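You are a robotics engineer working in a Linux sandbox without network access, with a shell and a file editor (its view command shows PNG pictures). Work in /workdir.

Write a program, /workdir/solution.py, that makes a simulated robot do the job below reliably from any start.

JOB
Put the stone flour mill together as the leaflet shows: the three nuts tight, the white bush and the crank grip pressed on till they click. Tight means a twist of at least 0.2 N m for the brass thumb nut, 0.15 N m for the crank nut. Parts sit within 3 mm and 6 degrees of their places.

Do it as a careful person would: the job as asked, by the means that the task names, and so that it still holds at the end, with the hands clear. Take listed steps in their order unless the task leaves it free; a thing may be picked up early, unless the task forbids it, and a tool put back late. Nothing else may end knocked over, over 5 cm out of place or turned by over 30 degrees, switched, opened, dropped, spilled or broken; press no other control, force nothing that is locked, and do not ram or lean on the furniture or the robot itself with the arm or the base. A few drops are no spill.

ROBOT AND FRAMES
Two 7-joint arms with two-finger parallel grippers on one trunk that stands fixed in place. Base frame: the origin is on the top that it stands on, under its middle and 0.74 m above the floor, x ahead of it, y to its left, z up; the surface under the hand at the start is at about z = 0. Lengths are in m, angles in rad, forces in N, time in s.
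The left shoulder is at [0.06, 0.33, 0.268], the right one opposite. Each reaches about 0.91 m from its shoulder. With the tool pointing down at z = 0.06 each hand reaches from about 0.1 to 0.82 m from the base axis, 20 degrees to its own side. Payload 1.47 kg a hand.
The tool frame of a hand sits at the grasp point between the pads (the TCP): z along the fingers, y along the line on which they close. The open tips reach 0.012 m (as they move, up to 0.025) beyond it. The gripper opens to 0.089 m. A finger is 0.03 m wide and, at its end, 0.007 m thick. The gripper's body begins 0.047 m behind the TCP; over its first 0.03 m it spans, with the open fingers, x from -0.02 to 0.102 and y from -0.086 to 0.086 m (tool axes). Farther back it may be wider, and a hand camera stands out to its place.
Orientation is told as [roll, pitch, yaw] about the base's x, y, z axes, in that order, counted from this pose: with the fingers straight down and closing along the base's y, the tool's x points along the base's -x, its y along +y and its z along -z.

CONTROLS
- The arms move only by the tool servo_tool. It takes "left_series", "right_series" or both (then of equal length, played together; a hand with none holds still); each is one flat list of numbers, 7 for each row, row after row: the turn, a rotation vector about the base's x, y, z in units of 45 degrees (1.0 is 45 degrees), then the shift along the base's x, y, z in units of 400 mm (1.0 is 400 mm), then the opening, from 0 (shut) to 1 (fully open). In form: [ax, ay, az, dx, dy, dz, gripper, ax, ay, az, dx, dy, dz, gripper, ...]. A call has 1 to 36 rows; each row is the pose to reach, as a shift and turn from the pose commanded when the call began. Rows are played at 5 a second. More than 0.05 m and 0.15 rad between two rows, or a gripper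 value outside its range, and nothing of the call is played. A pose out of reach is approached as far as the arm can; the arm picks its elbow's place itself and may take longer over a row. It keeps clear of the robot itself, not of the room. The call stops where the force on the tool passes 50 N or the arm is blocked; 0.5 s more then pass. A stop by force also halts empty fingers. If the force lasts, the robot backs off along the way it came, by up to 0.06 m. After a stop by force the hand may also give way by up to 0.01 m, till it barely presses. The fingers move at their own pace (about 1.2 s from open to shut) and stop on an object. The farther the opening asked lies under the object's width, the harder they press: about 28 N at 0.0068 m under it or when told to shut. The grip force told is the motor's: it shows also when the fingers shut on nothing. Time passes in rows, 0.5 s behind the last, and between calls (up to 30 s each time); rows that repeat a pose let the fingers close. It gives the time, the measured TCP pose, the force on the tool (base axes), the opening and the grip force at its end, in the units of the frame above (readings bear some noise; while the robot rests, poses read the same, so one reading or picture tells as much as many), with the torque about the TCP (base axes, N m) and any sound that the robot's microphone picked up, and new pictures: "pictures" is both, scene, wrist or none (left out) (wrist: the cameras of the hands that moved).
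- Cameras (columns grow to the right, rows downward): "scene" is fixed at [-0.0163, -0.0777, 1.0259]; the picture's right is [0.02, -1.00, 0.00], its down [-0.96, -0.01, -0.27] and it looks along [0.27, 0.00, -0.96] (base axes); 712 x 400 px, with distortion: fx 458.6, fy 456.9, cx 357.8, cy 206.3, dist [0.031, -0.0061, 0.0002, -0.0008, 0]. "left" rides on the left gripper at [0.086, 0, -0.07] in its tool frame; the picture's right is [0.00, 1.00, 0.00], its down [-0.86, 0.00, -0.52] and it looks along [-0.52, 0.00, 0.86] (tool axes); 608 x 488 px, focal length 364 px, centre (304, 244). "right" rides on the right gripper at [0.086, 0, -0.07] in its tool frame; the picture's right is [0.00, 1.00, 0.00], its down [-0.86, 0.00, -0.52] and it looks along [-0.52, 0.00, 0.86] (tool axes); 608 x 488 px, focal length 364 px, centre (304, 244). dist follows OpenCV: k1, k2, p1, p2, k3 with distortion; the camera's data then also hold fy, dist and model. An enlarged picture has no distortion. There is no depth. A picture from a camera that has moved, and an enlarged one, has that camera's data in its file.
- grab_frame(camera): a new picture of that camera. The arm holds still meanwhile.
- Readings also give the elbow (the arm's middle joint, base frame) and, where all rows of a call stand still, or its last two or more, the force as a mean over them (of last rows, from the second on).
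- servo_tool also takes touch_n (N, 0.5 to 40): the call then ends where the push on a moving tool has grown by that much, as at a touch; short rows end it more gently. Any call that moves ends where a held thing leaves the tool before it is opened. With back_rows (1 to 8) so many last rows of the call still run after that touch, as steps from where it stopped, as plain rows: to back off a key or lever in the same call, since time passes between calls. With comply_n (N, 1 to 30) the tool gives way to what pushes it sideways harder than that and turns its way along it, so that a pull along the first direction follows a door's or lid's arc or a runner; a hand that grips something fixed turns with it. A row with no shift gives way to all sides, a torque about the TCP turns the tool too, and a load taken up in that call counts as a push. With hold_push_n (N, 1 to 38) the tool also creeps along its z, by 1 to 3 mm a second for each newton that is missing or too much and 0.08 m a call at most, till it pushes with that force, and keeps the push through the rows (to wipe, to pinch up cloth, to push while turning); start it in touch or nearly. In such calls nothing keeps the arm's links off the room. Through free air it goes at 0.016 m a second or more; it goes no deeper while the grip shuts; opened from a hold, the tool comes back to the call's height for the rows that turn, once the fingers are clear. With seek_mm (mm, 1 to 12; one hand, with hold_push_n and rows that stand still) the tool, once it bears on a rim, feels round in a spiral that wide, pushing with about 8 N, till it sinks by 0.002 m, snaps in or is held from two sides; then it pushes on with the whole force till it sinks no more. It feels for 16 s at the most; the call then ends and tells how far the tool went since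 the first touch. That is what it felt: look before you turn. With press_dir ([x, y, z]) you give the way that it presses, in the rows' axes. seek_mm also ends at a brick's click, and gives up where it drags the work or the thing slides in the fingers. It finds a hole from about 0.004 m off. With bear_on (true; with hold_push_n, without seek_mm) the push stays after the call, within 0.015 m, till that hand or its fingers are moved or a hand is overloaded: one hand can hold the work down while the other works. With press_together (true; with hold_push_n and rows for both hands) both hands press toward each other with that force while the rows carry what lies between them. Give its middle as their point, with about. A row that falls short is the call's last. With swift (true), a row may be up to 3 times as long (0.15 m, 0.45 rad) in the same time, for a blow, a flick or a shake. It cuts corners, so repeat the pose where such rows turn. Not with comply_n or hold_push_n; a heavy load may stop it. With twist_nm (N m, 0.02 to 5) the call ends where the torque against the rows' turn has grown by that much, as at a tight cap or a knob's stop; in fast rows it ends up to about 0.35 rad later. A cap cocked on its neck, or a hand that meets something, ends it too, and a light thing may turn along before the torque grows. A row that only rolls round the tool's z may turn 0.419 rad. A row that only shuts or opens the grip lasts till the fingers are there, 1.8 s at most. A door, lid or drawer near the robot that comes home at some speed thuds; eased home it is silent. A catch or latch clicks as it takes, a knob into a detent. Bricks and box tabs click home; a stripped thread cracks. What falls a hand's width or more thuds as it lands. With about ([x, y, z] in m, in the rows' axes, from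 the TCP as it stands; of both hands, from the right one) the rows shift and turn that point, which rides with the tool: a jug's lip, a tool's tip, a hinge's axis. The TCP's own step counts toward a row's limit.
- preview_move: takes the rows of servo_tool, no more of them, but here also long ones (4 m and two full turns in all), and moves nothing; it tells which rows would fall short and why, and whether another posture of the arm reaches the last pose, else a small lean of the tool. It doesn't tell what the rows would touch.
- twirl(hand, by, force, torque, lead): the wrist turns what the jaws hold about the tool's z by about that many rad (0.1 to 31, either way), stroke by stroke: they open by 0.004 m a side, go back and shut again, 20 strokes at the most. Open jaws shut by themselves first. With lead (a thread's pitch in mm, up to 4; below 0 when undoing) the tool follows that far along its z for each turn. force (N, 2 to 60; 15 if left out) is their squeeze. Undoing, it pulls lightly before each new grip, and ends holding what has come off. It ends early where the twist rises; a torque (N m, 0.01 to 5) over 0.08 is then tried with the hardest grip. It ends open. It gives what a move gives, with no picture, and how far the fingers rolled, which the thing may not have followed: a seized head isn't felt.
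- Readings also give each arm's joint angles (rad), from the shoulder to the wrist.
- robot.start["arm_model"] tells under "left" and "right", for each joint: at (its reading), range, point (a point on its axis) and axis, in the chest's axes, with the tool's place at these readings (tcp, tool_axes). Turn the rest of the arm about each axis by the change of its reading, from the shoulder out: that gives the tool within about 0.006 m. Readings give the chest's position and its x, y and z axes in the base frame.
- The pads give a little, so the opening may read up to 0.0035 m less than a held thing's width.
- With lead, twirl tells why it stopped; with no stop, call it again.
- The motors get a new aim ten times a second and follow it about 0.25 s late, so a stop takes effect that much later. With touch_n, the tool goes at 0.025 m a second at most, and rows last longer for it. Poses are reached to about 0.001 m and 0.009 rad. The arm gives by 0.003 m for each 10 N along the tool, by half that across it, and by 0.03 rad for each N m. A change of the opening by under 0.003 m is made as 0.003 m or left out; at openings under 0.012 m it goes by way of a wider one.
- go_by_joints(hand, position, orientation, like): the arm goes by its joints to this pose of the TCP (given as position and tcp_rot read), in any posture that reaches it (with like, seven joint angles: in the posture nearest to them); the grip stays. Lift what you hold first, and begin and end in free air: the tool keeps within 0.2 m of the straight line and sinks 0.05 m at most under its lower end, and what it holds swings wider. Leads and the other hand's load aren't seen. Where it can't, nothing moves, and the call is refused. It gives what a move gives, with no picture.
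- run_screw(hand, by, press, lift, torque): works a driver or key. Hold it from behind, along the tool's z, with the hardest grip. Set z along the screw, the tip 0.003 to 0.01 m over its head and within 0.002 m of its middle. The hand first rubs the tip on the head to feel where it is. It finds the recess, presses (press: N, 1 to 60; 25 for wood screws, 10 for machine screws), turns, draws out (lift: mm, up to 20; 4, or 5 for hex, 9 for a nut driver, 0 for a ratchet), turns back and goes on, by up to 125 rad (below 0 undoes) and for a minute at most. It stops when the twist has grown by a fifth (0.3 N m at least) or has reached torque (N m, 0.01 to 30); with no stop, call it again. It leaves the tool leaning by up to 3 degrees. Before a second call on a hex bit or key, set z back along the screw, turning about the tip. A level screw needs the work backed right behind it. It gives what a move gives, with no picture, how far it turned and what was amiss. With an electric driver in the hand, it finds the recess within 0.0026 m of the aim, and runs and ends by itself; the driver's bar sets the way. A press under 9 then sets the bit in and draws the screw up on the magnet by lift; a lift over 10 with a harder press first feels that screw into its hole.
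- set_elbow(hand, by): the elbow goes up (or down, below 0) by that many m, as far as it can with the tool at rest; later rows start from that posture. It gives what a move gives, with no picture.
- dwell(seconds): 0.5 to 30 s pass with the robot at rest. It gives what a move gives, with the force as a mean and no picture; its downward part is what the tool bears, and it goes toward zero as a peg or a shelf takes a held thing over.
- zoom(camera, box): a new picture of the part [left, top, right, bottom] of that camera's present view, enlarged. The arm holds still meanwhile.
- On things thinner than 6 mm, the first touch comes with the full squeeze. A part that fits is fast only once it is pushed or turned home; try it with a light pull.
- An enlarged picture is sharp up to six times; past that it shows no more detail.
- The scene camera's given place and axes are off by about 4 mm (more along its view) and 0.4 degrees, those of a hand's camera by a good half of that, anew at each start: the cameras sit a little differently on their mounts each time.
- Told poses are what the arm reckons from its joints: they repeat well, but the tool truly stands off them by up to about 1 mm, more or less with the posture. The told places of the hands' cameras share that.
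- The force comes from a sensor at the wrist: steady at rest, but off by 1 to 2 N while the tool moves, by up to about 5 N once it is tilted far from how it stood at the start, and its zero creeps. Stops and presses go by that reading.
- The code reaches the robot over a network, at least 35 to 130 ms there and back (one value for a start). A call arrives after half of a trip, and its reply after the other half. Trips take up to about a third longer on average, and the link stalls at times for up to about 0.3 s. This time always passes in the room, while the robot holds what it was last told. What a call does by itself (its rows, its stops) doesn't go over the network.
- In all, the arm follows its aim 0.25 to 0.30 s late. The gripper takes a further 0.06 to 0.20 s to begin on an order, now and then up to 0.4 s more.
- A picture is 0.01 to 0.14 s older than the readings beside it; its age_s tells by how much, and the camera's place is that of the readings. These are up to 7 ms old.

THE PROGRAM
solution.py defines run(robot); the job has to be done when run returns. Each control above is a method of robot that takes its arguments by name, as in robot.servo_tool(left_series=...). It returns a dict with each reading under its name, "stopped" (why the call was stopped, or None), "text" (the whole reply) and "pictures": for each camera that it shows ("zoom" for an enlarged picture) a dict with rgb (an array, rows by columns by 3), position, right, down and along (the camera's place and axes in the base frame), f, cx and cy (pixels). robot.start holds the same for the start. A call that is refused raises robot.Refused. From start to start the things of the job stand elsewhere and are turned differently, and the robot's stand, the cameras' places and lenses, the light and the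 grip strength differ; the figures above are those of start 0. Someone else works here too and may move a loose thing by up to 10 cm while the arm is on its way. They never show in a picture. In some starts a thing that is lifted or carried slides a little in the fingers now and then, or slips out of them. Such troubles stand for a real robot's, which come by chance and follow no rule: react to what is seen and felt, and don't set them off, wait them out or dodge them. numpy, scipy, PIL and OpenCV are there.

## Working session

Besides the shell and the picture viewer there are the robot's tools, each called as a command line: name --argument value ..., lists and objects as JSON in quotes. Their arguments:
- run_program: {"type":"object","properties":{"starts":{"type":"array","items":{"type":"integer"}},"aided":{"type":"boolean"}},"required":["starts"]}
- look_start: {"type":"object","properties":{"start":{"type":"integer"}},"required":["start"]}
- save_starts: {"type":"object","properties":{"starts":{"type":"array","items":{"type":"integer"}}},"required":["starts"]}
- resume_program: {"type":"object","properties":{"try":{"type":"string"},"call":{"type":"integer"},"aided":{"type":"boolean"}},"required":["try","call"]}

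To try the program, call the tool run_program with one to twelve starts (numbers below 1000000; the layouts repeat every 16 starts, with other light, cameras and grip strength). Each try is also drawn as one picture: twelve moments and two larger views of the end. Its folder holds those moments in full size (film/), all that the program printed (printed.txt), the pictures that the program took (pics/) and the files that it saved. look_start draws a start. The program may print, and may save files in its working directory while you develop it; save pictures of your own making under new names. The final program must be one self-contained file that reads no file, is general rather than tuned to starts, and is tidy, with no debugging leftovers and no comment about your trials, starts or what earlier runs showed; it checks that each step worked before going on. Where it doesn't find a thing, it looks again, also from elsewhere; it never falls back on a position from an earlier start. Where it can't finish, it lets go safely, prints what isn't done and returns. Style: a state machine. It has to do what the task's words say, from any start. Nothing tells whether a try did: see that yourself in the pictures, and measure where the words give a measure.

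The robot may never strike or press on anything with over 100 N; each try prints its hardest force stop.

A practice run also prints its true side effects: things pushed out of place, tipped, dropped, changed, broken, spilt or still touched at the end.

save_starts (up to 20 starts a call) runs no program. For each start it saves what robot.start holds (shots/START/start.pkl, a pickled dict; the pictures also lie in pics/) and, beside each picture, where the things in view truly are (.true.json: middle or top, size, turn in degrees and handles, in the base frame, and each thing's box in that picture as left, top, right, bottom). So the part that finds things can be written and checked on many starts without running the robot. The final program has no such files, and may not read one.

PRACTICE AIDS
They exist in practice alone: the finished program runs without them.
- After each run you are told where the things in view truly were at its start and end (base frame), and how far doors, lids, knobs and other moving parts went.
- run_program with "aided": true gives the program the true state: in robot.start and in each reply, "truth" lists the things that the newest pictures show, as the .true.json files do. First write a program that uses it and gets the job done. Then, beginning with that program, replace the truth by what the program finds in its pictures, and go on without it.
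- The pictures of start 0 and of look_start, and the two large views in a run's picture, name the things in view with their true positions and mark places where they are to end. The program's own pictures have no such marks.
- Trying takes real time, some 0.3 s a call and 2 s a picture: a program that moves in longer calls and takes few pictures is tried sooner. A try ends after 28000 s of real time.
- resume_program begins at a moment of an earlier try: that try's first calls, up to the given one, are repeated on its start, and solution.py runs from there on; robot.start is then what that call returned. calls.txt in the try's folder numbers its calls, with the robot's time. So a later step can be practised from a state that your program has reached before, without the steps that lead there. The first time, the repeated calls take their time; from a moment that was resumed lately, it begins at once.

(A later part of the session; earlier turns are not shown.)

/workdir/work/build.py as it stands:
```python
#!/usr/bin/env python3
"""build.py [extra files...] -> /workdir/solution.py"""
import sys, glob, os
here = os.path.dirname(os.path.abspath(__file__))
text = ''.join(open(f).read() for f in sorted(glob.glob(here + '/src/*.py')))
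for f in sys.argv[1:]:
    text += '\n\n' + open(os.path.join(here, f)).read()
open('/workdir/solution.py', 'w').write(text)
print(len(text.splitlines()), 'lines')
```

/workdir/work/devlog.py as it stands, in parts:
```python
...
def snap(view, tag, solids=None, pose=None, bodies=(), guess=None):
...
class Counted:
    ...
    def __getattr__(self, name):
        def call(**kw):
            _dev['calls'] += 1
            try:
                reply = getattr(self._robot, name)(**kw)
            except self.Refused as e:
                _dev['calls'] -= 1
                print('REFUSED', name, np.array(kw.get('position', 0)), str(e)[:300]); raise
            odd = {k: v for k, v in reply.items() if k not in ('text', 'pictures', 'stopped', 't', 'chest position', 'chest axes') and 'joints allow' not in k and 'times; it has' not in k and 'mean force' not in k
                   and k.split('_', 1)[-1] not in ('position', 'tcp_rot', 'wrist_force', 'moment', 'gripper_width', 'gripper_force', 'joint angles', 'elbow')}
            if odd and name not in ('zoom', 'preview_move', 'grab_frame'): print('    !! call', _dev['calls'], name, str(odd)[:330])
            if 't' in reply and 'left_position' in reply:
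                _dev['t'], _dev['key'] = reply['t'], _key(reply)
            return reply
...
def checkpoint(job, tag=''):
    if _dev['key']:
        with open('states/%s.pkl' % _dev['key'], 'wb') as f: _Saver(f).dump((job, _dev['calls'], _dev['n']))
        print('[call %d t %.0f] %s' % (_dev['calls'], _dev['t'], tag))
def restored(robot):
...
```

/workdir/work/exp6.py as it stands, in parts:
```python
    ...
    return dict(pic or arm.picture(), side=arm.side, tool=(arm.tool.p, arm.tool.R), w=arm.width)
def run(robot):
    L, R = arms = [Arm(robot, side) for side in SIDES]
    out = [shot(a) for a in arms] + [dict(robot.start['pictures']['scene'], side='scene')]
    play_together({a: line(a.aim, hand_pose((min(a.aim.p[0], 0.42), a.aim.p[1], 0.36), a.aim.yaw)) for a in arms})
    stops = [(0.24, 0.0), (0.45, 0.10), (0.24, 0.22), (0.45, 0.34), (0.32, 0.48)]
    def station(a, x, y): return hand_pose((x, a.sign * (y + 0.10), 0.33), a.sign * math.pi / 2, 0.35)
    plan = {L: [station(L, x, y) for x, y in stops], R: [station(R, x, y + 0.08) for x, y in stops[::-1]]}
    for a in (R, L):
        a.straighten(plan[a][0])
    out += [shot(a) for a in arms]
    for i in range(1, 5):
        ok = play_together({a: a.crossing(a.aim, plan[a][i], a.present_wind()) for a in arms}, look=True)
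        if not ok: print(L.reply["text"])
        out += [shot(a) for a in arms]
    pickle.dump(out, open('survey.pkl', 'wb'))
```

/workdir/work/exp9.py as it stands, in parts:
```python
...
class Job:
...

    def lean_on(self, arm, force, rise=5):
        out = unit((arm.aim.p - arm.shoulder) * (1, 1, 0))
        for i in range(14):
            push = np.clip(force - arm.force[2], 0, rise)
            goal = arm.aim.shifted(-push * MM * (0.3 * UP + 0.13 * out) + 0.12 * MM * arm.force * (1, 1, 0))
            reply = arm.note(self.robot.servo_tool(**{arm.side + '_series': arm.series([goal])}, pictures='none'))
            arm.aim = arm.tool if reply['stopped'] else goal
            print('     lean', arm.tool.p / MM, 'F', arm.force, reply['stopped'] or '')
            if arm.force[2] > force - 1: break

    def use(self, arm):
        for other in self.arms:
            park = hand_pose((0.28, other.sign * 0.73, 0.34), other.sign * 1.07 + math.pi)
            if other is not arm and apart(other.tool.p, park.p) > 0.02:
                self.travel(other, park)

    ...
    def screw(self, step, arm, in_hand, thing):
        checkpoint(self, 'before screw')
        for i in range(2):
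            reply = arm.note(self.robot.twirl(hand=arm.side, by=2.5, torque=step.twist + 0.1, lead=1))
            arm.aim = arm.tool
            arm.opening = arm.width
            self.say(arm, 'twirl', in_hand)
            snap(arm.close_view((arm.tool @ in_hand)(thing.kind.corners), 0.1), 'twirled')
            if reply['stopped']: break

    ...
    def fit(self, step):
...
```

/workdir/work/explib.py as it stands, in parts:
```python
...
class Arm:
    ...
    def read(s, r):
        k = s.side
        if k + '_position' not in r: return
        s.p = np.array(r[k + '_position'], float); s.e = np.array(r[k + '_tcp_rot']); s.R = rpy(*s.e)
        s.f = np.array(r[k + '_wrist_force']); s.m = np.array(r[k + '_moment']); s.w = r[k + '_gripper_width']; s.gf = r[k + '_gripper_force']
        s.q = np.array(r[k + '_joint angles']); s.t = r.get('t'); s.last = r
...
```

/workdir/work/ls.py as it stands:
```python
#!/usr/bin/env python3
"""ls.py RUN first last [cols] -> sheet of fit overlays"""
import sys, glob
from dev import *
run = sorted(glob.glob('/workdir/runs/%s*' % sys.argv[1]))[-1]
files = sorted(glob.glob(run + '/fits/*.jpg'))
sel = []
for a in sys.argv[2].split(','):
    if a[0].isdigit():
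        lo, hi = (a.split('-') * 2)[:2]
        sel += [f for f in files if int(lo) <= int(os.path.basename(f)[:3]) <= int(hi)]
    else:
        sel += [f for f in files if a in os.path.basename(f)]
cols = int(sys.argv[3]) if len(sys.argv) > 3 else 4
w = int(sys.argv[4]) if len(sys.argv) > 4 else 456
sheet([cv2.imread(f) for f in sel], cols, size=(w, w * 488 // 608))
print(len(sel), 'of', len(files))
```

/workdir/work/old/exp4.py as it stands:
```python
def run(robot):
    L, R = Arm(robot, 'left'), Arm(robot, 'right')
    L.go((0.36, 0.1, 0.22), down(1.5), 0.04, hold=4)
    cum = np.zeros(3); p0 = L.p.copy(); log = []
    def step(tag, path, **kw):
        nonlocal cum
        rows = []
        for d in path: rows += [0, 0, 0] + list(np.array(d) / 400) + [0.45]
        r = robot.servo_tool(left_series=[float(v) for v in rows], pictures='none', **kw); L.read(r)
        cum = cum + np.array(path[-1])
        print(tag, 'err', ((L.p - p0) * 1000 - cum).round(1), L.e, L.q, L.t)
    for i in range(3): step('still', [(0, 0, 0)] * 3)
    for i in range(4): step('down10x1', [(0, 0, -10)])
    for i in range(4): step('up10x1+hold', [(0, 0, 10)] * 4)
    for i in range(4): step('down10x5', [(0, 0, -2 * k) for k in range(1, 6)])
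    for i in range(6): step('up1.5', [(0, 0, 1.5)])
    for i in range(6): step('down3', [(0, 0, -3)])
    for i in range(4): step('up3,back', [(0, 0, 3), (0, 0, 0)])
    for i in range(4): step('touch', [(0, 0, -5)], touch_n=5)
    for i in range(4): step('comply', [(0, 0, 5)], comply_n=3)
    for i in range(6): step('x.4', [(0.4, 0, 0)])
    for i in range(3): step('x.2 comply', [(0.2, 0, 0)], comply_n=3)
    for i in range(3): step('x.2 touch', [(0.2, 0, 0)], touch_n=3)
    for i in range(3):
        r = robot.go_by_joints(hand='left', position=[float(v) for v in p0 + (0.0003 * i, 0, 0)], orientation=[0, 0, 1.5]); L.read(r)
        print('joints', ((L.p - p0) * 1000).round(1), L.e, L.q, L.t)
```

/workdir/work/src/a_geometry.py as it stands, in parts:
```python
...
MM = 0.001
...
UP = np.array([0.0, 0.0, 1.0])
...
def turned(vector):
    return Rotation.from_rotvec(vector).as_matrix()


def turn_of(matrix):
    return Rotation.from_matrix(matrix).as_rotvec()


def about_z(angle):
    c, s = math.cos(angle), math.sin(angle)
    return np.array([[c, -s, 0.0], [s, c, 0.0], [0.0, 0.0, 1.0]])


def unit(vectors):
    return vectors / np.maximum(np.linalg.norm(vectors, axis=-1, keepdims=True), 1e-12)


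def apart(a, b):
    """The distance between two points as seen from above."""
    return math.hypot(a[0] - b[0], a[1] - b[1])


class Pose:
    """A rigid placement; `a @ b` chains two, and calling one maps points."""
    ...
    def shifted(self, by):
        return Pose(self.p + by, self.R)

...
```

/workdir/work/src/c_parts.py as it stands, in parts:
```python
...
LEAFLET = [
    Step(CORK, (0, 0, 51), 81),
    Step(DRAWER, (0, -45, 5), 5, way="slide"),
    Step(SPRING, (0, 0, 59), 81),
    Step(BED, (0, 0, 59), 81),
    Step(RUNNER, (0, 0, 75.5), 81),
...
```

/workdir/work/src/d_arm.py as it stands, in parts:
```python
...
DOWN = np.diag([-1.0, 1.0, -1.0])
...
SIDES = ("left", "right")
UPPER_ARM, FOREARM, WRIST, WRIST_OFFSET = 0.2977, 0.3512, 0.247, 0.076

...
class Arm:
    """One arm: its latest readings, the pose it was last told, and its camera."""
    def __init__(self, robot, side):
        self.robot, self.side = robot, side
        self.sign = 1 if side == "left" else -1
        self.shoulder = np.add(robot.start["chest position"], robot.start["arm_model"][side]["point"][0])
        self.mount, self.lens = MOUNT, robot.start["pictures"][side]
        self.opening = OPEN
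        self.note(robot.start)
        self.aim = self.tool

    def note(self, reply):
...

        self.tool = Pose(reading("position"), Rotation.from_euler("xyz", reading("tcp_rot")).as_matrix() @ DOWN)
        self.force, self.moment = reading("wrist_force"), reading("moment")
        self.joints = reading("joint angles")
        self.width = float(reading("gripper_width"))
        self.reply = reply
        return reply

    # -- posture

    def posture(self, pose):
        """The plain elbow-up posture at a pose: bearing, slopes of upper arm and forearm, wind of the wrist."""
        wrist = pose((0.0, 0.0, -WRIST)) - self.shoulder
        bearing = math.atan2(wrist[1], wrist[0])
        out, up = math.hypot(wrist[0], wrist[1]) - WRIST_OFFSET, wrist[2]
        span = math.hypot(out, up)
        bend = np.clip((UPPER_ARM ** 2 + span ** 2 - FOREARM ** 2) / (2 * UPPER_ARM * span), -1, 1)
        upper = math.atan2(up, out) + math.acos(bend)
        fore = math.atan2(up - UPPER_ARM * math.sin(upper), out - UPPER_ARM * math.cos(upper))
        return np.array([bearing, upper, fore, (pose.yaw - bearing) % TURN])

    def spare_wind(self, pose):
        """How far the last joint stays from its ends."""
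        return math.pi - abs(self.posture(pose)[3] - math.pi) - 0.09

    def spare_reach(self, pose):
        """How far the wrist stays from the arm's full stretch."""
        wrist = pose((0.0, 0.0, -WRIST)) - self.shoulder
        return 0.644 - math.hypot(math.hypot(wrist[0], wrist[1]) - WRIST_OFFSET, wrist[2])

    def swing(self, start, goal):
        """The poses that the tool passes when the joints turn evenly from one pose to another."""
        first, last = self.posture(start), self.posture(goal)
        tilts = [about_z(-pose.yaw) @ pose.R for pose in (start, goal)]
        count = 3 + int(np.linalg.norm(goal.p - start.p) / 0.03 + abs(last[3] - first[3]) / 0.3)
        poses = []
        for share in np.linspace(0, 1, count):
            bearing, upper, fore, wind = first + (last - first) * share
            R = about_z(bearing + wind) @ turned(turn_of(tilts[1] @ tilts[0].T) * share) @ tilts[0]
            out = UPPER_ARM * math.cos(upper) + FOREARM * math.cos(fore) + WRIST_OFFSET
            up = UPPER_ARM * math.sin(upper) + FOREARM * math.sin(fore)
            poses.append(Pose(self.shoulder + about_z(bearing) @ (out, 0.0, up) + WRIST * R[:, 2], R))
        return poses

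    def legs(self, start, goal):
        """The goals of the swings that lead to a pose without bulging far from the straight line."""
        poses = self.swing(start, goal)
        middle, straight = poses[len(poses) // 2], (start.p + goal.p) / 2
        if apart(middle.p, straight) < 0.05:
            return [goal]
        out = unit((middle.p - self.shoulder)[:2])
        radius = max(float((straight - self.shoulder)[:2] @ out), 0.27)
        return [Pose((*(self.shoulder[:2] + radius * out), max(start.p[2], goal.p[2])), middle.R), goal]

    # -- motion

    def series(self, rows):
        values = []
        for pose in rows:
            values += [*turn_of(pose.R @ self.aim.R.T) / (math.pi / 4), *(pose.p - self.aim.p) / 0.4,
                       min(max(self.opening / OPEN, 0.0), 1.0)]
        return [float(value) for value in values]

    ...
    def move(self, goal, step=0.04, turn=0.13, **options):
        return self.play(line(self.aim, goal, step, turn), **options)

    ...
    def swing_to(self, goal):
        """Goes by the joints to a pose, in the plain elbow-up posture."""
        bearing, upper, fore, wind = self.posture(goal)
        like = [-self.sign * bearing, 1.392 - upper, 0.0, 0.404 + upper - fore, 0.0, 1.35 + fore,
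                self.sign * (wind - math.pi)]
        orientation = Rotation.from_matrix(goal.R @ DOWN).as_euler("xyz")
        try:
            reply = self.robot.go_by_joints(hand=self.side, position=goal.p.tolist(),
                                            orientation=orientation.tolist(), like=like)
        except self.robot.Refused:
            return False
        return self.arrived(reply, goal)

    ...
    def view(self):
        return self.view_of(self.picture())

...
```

```bash
cd /workdir/work; head -22 ../runs/021_start0/printed.txt | cut -c1-200; python3 ls.py 021 3-20 5 364
```

```text
plan bush right pick 1.24 place 0.35 yaws -1.832595714594046 -2.024581932313423
  locate bush [-0.42  0.57  0.  ] dyaw 0.00 share 0.93
  locate bush [ 0.42 -0.12  0.  ] dyaw 0.00 share 0.95
  picked bush True width 26.8 off [ 0.22  0.7  -0.73] F [ 0.3 -0.4 -0.1] 28.4
  lifted F [ 0.  -0.2  0.1] M [0.04 0.   0.01]
  locate lid [-0.43  0.74  0.  ] dyaw 0.00 share 0.79
    !! call 17 servo_tool {'stopped in row 18 (right hand)': "the force on the tool changed by as much as was asked; the commanded pose now lies on the row's line, as far along as the tool got"}
bush at [ 318.49 -221.45    7.4 ] [-0.2 -0.1  0.7]
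    !! call 21 servo_tool {'stopped in row 11 (right hand)': "the force on the tool changed by as much as was asked; the commanded pose now lies on the row's line, as far along as the tool got"}
     lean [ 318.5 -221.6   48.5] F [0.9 0.  2.6] 
     lean [ 318.3 -221.6   48.5] F [ 0.7 -1.1  5. ] 
     lean [ 318.4 -221.7   48.4] F [-0.5  0.9  7.1] 
     lean [ 318.4 -221.8   48.4] F [-0.3  0.5  7.5] 
     lean [ 318.3 -221.5   48.4] F [ 0.4 -1.9  9.8] 
     lean [ 318.4 -221.6   48.3] F [-0.9 -0.2 12.3] 
     lean [ 318.4 -221.5   48.3] F [-0.4 -0.7 14.2] 
     lean [ 318.6 -221.7   48.2] F [-1.2  1.1 16.2] 
     lean [ 318.5 -221.6   48.1] F [-0.7 -1.5 18.5] 
    !! call 31 servo_tool {'heard': 'snap'}
     lean [ 318.2 -221.8   47.1] F [-1.2  0.2 18.7] 
     lean [ 318.2 -221.8   47.1] F [-1.1  0.1 19. ] 
     lean [ 318.1 -221.8   47. ] F [-0.3  0.  20.2] 
12 of 14
```

View /workdir/work/m.png

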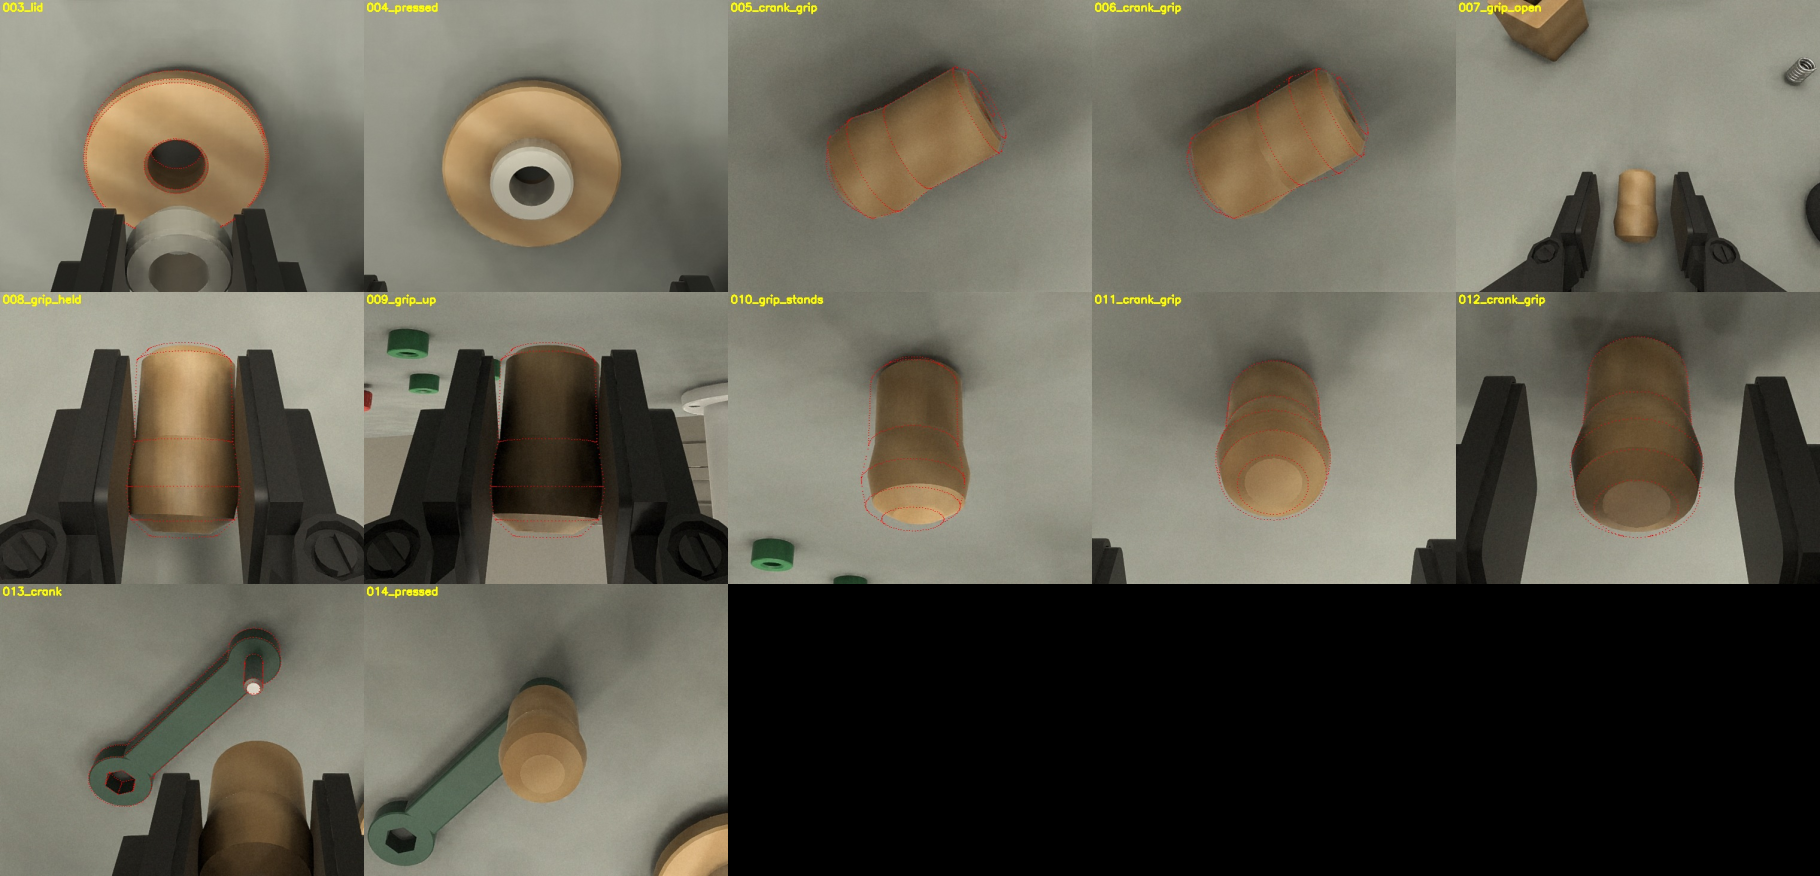

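```bash
cd /workdir/work; python3 - <<'E'
s=open('run9.py').read()
s=s[:s.index("def run(robot)")]
open('exp10.py','w').write(s)
s=open('devlog.py').read()
s=s.replace("and 'mean force' not in k","and 'mean force' not in k and 'touch' not in k and 'as much as was asked' not in str(v)")
open('devlog.py','w').write(s)
s=open('exp9.py').read()
a=s.index("    def lean_on"); b=s.index("    def use(self")
s=s[:a]+'''    def lean_on(self, arm, force, rise=5, sink=0.008):
        out = unit((arm.aim.p - arm.shoulder) * (1, 1, 0))
        start = arm.aim
        for i in range(14):
            push = np.clip(force + 3 - arm.force[2], 0, rise)
            goal = arm.aim.shifted(-push * MM * (0.45 * UP + 0.2 * out) + 0.12 * MM * arm.force * (1, 1, 0))
            reply = arm.note(self.robot.servo_tool(**{arm.side + '_series': arm.series([goal])}, pictures='none'))
            arm.aim = arm.tool if reply['stopped'] else goal
            print('     lean', arm.tool.p / MM, 'F', arm.force, reply['stopped'] or '')
            if arm.force[2] > force or 'heard' in reply or start.p[2] - arm.tool.p[2] > sink: break
        snap(arm.view(), 'leaning')
        arm.move(start, 0.004)

'''+s[b:]
s=s.replace("for i in range(2):\n            reply = arm.note(self.robot.twirl","for i in range(3):\n            reply = arm.note(self.robot.twirl")
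open('exp9.py','w').write(s)
E
cat > run9.py <<'E'
def run(robot):
    robot = Counted(robot)
    job = restored(robot)
    job.fit(LEAFLET[17]); checkpoint(job, 'nut')
E
python3 build.py devlog.py exp9.py exp10.py run9.py
```

```text
1279 lines
```

resume_program --try "020_start0" --call 339

```text
start 0: the program ran to its end; ended at 546 s after 27 calls; force stops 0; side effects: none; picture: runs/022_start0/film.png
truly, at the start (base frame, m): mill base middle [0.313, 0.021, 0.06], turned 7.0 degrees; flour drawer middle [0.187, -0.286, 0.017], turned -141.0 degrees; cork pad middle [0.133, 0.039, 0.004], turned 16.0 degrees; bed stone middle [0.173, 0.271, 0.008], turned -176.0 degrees; stone spring middle [0.182, 0.167, 0.008], turned 134.0 degrees; runner stone middle [0.103, 0.164, 0.01], turned -118.0 degrees; stone casing middle [0.588, 0.067, 0.026], turned -161.0 degrees; mill pillar middle [0.32, -0.136, 0.027], turned 153.0 degrees; mill pillar middle [0.317, -0.077, 0.027], turned 51.0 degrees; mill bridge middle [0.481, 0.043, 0.004], turned 79.0 degrees; grain hopper middle [0.375, -0.322, 0.028], turned -171.0 degrees; hopper lid middle [0.319, -0.222, 0.007], turned 124.0 degrees; drive shaft middle [0.377, 0.125, 0.062], turned -120.0 degrees; mill crank middle [0.413, -0.182, 0.013], turned -87.0 degrees; crank washer middle [0.453, 0.235, 0.003], turned -80.0 degrees; brass thumb nut middle [0.075, -0.087, 0.009], turned 62.0 degrees
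truly, at the end (base frame, m): mill base middle [0.313, 0.021, 0.06], turned 7.0 degrees; flour drawer middle [0.187, -0.286, 0.017], turned -141.0 degrees; stone casing middle [0.313, 0.021, 0.073], turned -173.0 degrees; mill pillar middle [0.259, 0.015, 0.074], turned 172.0 degrees; mill pillar middle [0.367, 0.027, 0.074], turned 36.0 degrees; mill bridge middle [0.313, 0.021, 0.104], turned 7.0 degrees; grain hopper middle [0.313, 0.021, 0.13], turned -113.0 degrees; hopper lid middle [0.313, 0.02, 0.159], turned 158.0 degrees; drive shaft middle [0.313, 0.021, 0.141], turned -172.0 degrees; mill crank middle [0.336, -0.008, 0.184], turned -52.0 degrees; crank washer middle [0.313, 0.02, 0.188], turned -170.0 degrees; brass thumb nut middle [0.075, -0.087, 0.009], turned 62.0 degrees; brass thumb nut middle [0.206, -0.181, 0.009], turned -85.0 degrees; shaft bush middle [0.313, 0.02, 0.168], turned -167.0 degrees; crank nut middle [0.313, 0.02, 0.203], turned 103.0 degrees; crank grip middle [0.301, 0.268, 0.012], turned -90.0 degrees
here [469.7    9.18]
restored /workdir/runs/020_start0/states/469.60_9.176.pkl
plan crank nut left pick 1.22 place 1.20 yaws 2.356194490192345 1.9463092310982297
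  locate crank nut [-3.45  3.05  0.  ] dyaw 0.00 share 0.76
  locate crank nut [-0.56 -0.49  0.  ] dyaw 0.00 share 0.70
  picked crank nut True width 27.2 off [-0.4   1.08 -0.03] F [-0.2 -0.1  0.4] 27.8
  lifted F [-0.6 -0.2  0.1] M [ 0.04 -0.1  -0.01]
  in hand crank nut [-0.38  0.07 -0.  ] turn [ 0. -0.  0.] share 0.72
  base [-0.1  -0.42 -0.  ] dyaw -0.12 share 0.80
  mate shaft [ 1.59 -0.19 83.2 ] dyaw -0.00 share 0.83
   insert crank nut (seat (0, 0, 189)) t 491.6 at [  0.99  -1.95 194.4 ] q7 -0.33 F [ 0.  -0.7  0.5] M [-0.06 -0.07  0.01] w 27.2 ["left joints allow a turn about the tool's z of: [2.793, -3.491]", 'stopped in row 21 (left hand): touch']
[call 356 t 492] before screw
    !! call 357 twirl {'fingers rolled': 2.496, 'strokes': 3}
   twirl t 508.6 at [  1.41   1.24 194.11] q7 -0.71 F [-0.2 -0.3  0.2] M [ 0.04 -0.04  0.  ] w 41.6 ['fingers rolled: 2.496', 'strokes: 3']
    !! call 359 twirl {'fingers rolled': 2.496, 'strokes': 3}
   twirl t 526.1 at [  1.6    1.04 194.32] q7 -1.10 F [-0.3 -0.2  0.2] M [ 0.04 -0.04  0.  ] w 41.6 ['fingers rolled: 2.496', 'strokes: 3']
    !! call 361 twirl {'fingers rolled': 2.496, 'strokes': 3}
   twirl t 543.5 at [  1.27   0.86 194.23] q7 -1.48 F [-0.3 -0.3  0.4] M [ 0.05 -0.04  0.  ] w 41.6 ['fingers rolled: 2.496', 'strokes: 3']
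[call 366 t 546] nut
```

```bash
cd /workdir/work; python3 ls.py 022 nut,shaft,twirled,released 5 364
```

```text
8 of 10
```

View /workdir/work/m.png

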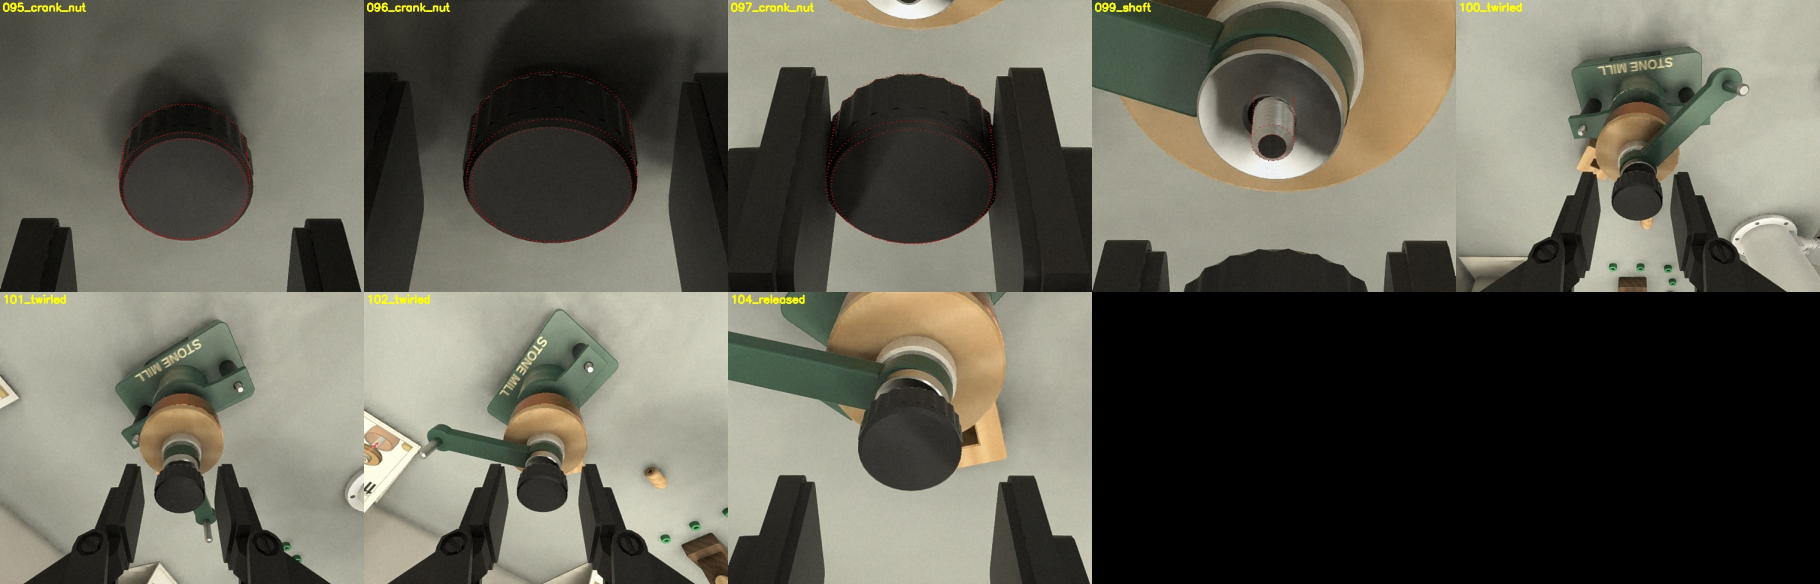

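```bash
cd /workdir/work; cp -r src old/src1; python3 - <<'E'
s=open('src/d_arm.py').read()
a=s.index("    # -- posture"); b=s.index("    # -- motion")
s=s[:a]+'''    # -- posture

    def posture(self, pose):
        """The joint angles that reach a pose with the elbow straight up, and the spare reach."""
        hub, z = pose((0.0, 0.0, -WRIST)) - self.shoulder, pose.R[:, 2]
        forearm = unit(hub * (1, 1, 0))
        for _ in range(6):
            offset = unit(forearm - (forearm @ z) * z)
            x, y, up = hub - WRIST_OFFSET * offset
            bearing, out = math.atan2(y, x), math.hypot(x, y)
            span = math.hypot(out, up)
            bend = (UPPER_ARM ** 2 + span ** 2 - FOREARM ** 2) / (2 * UPPER_ARM * span)
            upper = math.atan2(up, out) + math.acos(min(max(bend, -1), 1))
            fore = math.atan2(up - UPPER_ARM * math.sin(upper), out - UPPER_ARM * math.cos(upper)) - ELBOW_SET
            forearm = np.array([math.cos(fore) * math.cos(bearing), math.cos(fore) * math.sin(bearing), math.sin(fore)])
        across = np.array([-math.sin(bearing), math.cos(bearing), 0.0])
        roll = angle_about(forearm, across, cross(forearm, z))
        wind = angle_about(z, offset, pose.R[:, 0])
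        joints = np.array([-self.sign * bearing, 1.392 - upper, 0.0, 0.1815 + upper - fore, -self.sign * roll,
                           math.acos(min(max(forearm @ z, -1), 1)), -self.sign * wind])
        return joints, UPPER_ARM + FOREARM - 5 * MM - span

    def frames(self, joints):
        """The tool's pose at these joint angles, and points along the arm from the shoulder to the wrist."""
        pose, points = Pose(self.chest), []
        for point, R in zip(self.model["point"], turned(self.model["axis"] * (joints - self.model["at"])[:, None])):
            points.append(pose(point))
            pose = pose @ Pose(point - R @ point, R)
        links = np.vstack([np.linspace(points[a], points[b], 6)[1:] for a, b in ((1, 3), (3, 4))])
        return pose @ Pose(self.model["tcp"], self.model["tool_axes"].T), links

    def swing(self, start, goal):
        """What the arm passes through when its joints turn evenly from one posture to another."""
        count = 3 + int(np.abs(goal - start) @ (20, 15, 10, 15, 8, 8, 3))
        return [self.frames(joints) for joints in np.linspace(start, goal, count)]

'''+s[b:]
s=s.replace("""        bearing, upper, fore, wind = self.posture(goal)
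        like = [-self.sign * bearing, 1.392 - upper, 0.0, 0.404 + upper - fore, 0.0, 1.35 + fore,
                self.sign * (wind - math.pi)]
""","""        like = self.posture(goal)[0].tolist()
""")
s=s.replace("""        self.shoulder = np.add(robot.start["chest position"], robot.start["arm_model"][side]["point"][0])
""","""        self.model = {name: np.array(value, float) for name, value in robot.start["arm_model"][side].items()}
        self.chest = np.array(robot.start["chest position"], float)
        self.shoulder = self.chest + self.model["point"][0]
""")
s=s.replace("UPPER_ARM, FOREARM, WRIST, WRIST_OFFSET = 0.2977, 0.3512, 0.247, 0.076","UPPER_ARM, FOREARM, ELBOW_SET, WRIST, WRIST_OFFSET = 0.2977, 0.3512, 0.2225, 0.247, 0.076")
open('src/d_arm.py','w').write(s)
s=open('src/a_geometry.py').read()
s=s.replace('''def apart(a, b):''','''def cross(a, b):
    return np.array([a[1] * b[2] - a[2] * b[1], a[2] * b[0] - a[0] * b[2], a[0] * b[1] - a[1] * b[0]])


def angle_about(axis, a, b):
    """The turn about an axis that takes one direction across it to another."""
    return math.atan2(cross(a, b) @ axis, a @ b)


def apart(a, b):''')
open('src/a_geometry.py','w').write(s)
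E
python3 - <<'E'
from dev import *
class Rb: start=start(0)
rng=np.random.default_rng(0)
for side in SIDES:
    a=Arm(Rb,side)
    t,l=a.frames(a.joints); print(side,(t.p-a.tool.p)/MM, turn_of(t.R@a.tool.R.T))
    for i in range(8):
        p=Pose((rng.uniform(.25,.5),rng.uniform(-.1,.1),rng.uniform(.05,.25)), turned(rng.normal(size=3)*(.6,.6,0))@about_z(rng.uniform(0,6))@DOWN)
        t0=time.time(); q,sp=a.posture(p); t1=time.time(); t,l=a.frames(q); t2=time.time()
        print(q, '%.2f'%sp, (t.p-p.p)/MM, turn_of(t.R@p.R.T), '%.2f %.2f ms'%((t1-t0)*1e3,(t2-t1)*1e3))
E
```

```text
left [-0.346  0.431 -0.284] [0.001 0.    0.   ]
[ 0.888  0.337  0.     2.191 -0.59   0.536  1.886] 0.24 [-1.199  1.177 -0.574] [0.002 0.002 0.   ] 0.13 0.11 ms
[ 0.592 -0.062  0.     2.16   0.418  0.895 -2.588] 0.23 [-1.102  0.747 -0.955] [ 0.001  0.002 -0.   ] 0.08 0.11 ms
[ 0.692  0.295  0.     1.694  0.321  1.243 -2.397] 0.12 [-0.918  0.778 -0.707] [ 0.002  0.002 -0.   ] 0.07 0.09 ms
[ 1.062  0.125  0.     2.032 -0.206  1.497 -2.408] 0.20 [-0.689  1.126 -0.469] [ 0.002  0.001 -0.   ] 0.07 0.08 ms
[ 0.679 -0.056  0.     2.273  0.054  0.775  0.654] 0.26 [-1.273  0.843 -0.894] [ 0.002  0.002 -0.   ] 0.08 0.08 ms
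[ 0.739  0.716  0.     1.177  0.275  2.23  -0.418] 0.04 [-0.595  0.533 -0.056] [ 0.002  0.002 -0.   ] 0.07 0.08 ms
[ 0.54   0.709  0.     1.449  0.567  1.701 -2.238] 0.08 [-0.889  0.603 -0.23 ] [ 0.001  0.002 -0.   ] 0.07 0.08 ms
[ 0.513  0.458  0.     1.795  0.203  1.244 -1.827] 0.14 [-1.231  0.695 -0.38 ] [ 0.001  0.002 -0.   ] 0.08 0.08 ms
right [ 0.244 -0.168  0.447] [-0. -0.  0.]
[ 1.081  0.41   0.     1.91  -0.465  1.112 -2.335] 0.17 [-0.723 -1.259 -0.353] [-0.002  0.001 -0.   ] 0.07 0.08 ms
[0.217 0.378 0.    2.018 0.998 1.627 2.283] 0.19 [-1.103 -0.354 -0.317] [-0.     0.002 -0.   ] 0.07 0.10 ms
[ 0.677  1.351  0.     0.404  0.516  2.453 -1.666] -0.06 [-44.405 -35.683  -2.175] [-0.002  0.002  0.   ] 0.07 0.08 ms
[ 0.946  0.006  0.     2.384 -0.524  0.491  0.116] 0.29 [-0.936 -1.248 -0.796] [-0.001  0.002 -0.002] 0.07 0.08 ms
[0.837 0.351 0.    2.205 2.64  0.34  1.295] 0.24 [-0.567 -1.589 -0.567] [-0.005 -0.003  0.005] 0.07 0.09 ms
[ 0.602  0.861  0.     0.794  0.488  1.907 -1.126] 0.01 [-0.591 -0.413 -0.217] [-0.001  0.002 -0.   ] 0.07 0.08 ms
[ 0.589 -0.389  0.     2.632  0.794  0.618  0.475] 0.35 [-1.128 -0.628 -0.97 ] [-0.002  0.001  0.002] 0.07 0.08 ms
[ 0.855  1.069  0.     0.902 -0.786  2.339 -2.564] 0.01 [-0.3   -0.349  0.133] [-0.002  0.001 -0.   ] 0.07 0.09 ms
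```

```bash
cd /workdir; ls; ls work work/src; wc -l work/src/*.py work/*.py
```

```text
pics
runs
shots
solution.py
start0
work
work:
build.py
bundle.py
dev.py
devlog.py
exp10.py
exp6.py
exp9.py
explib.py
leaf_a.png
leaf_b.png
leaf_c.png
ls.py
m.png
old
ortho.py
run9.py
src

work/src:
a_geometry.py
b_vision.py
c_parts.py
d_arm.py
e_room.py
f_room.py
  252 work/src/a_geometry.py
  189 work/src/b_vision.py
  129 work/src/c_parts.py
  199 work/src/d_arm.py
   80 work/src/e_room.py
   48 work/src/f_room.py
    9 work/build.py
   43 work/bundle.py
   22 work/dev.py
   68 work/devlog.py
   39 work/exp10.py
   19 work/exp6.py
  262 work/exp9.py
   64 work/explib.py
   17 work/ls.py
   27 work/ortho.py
    4 work/run9.py
 1471 total
```

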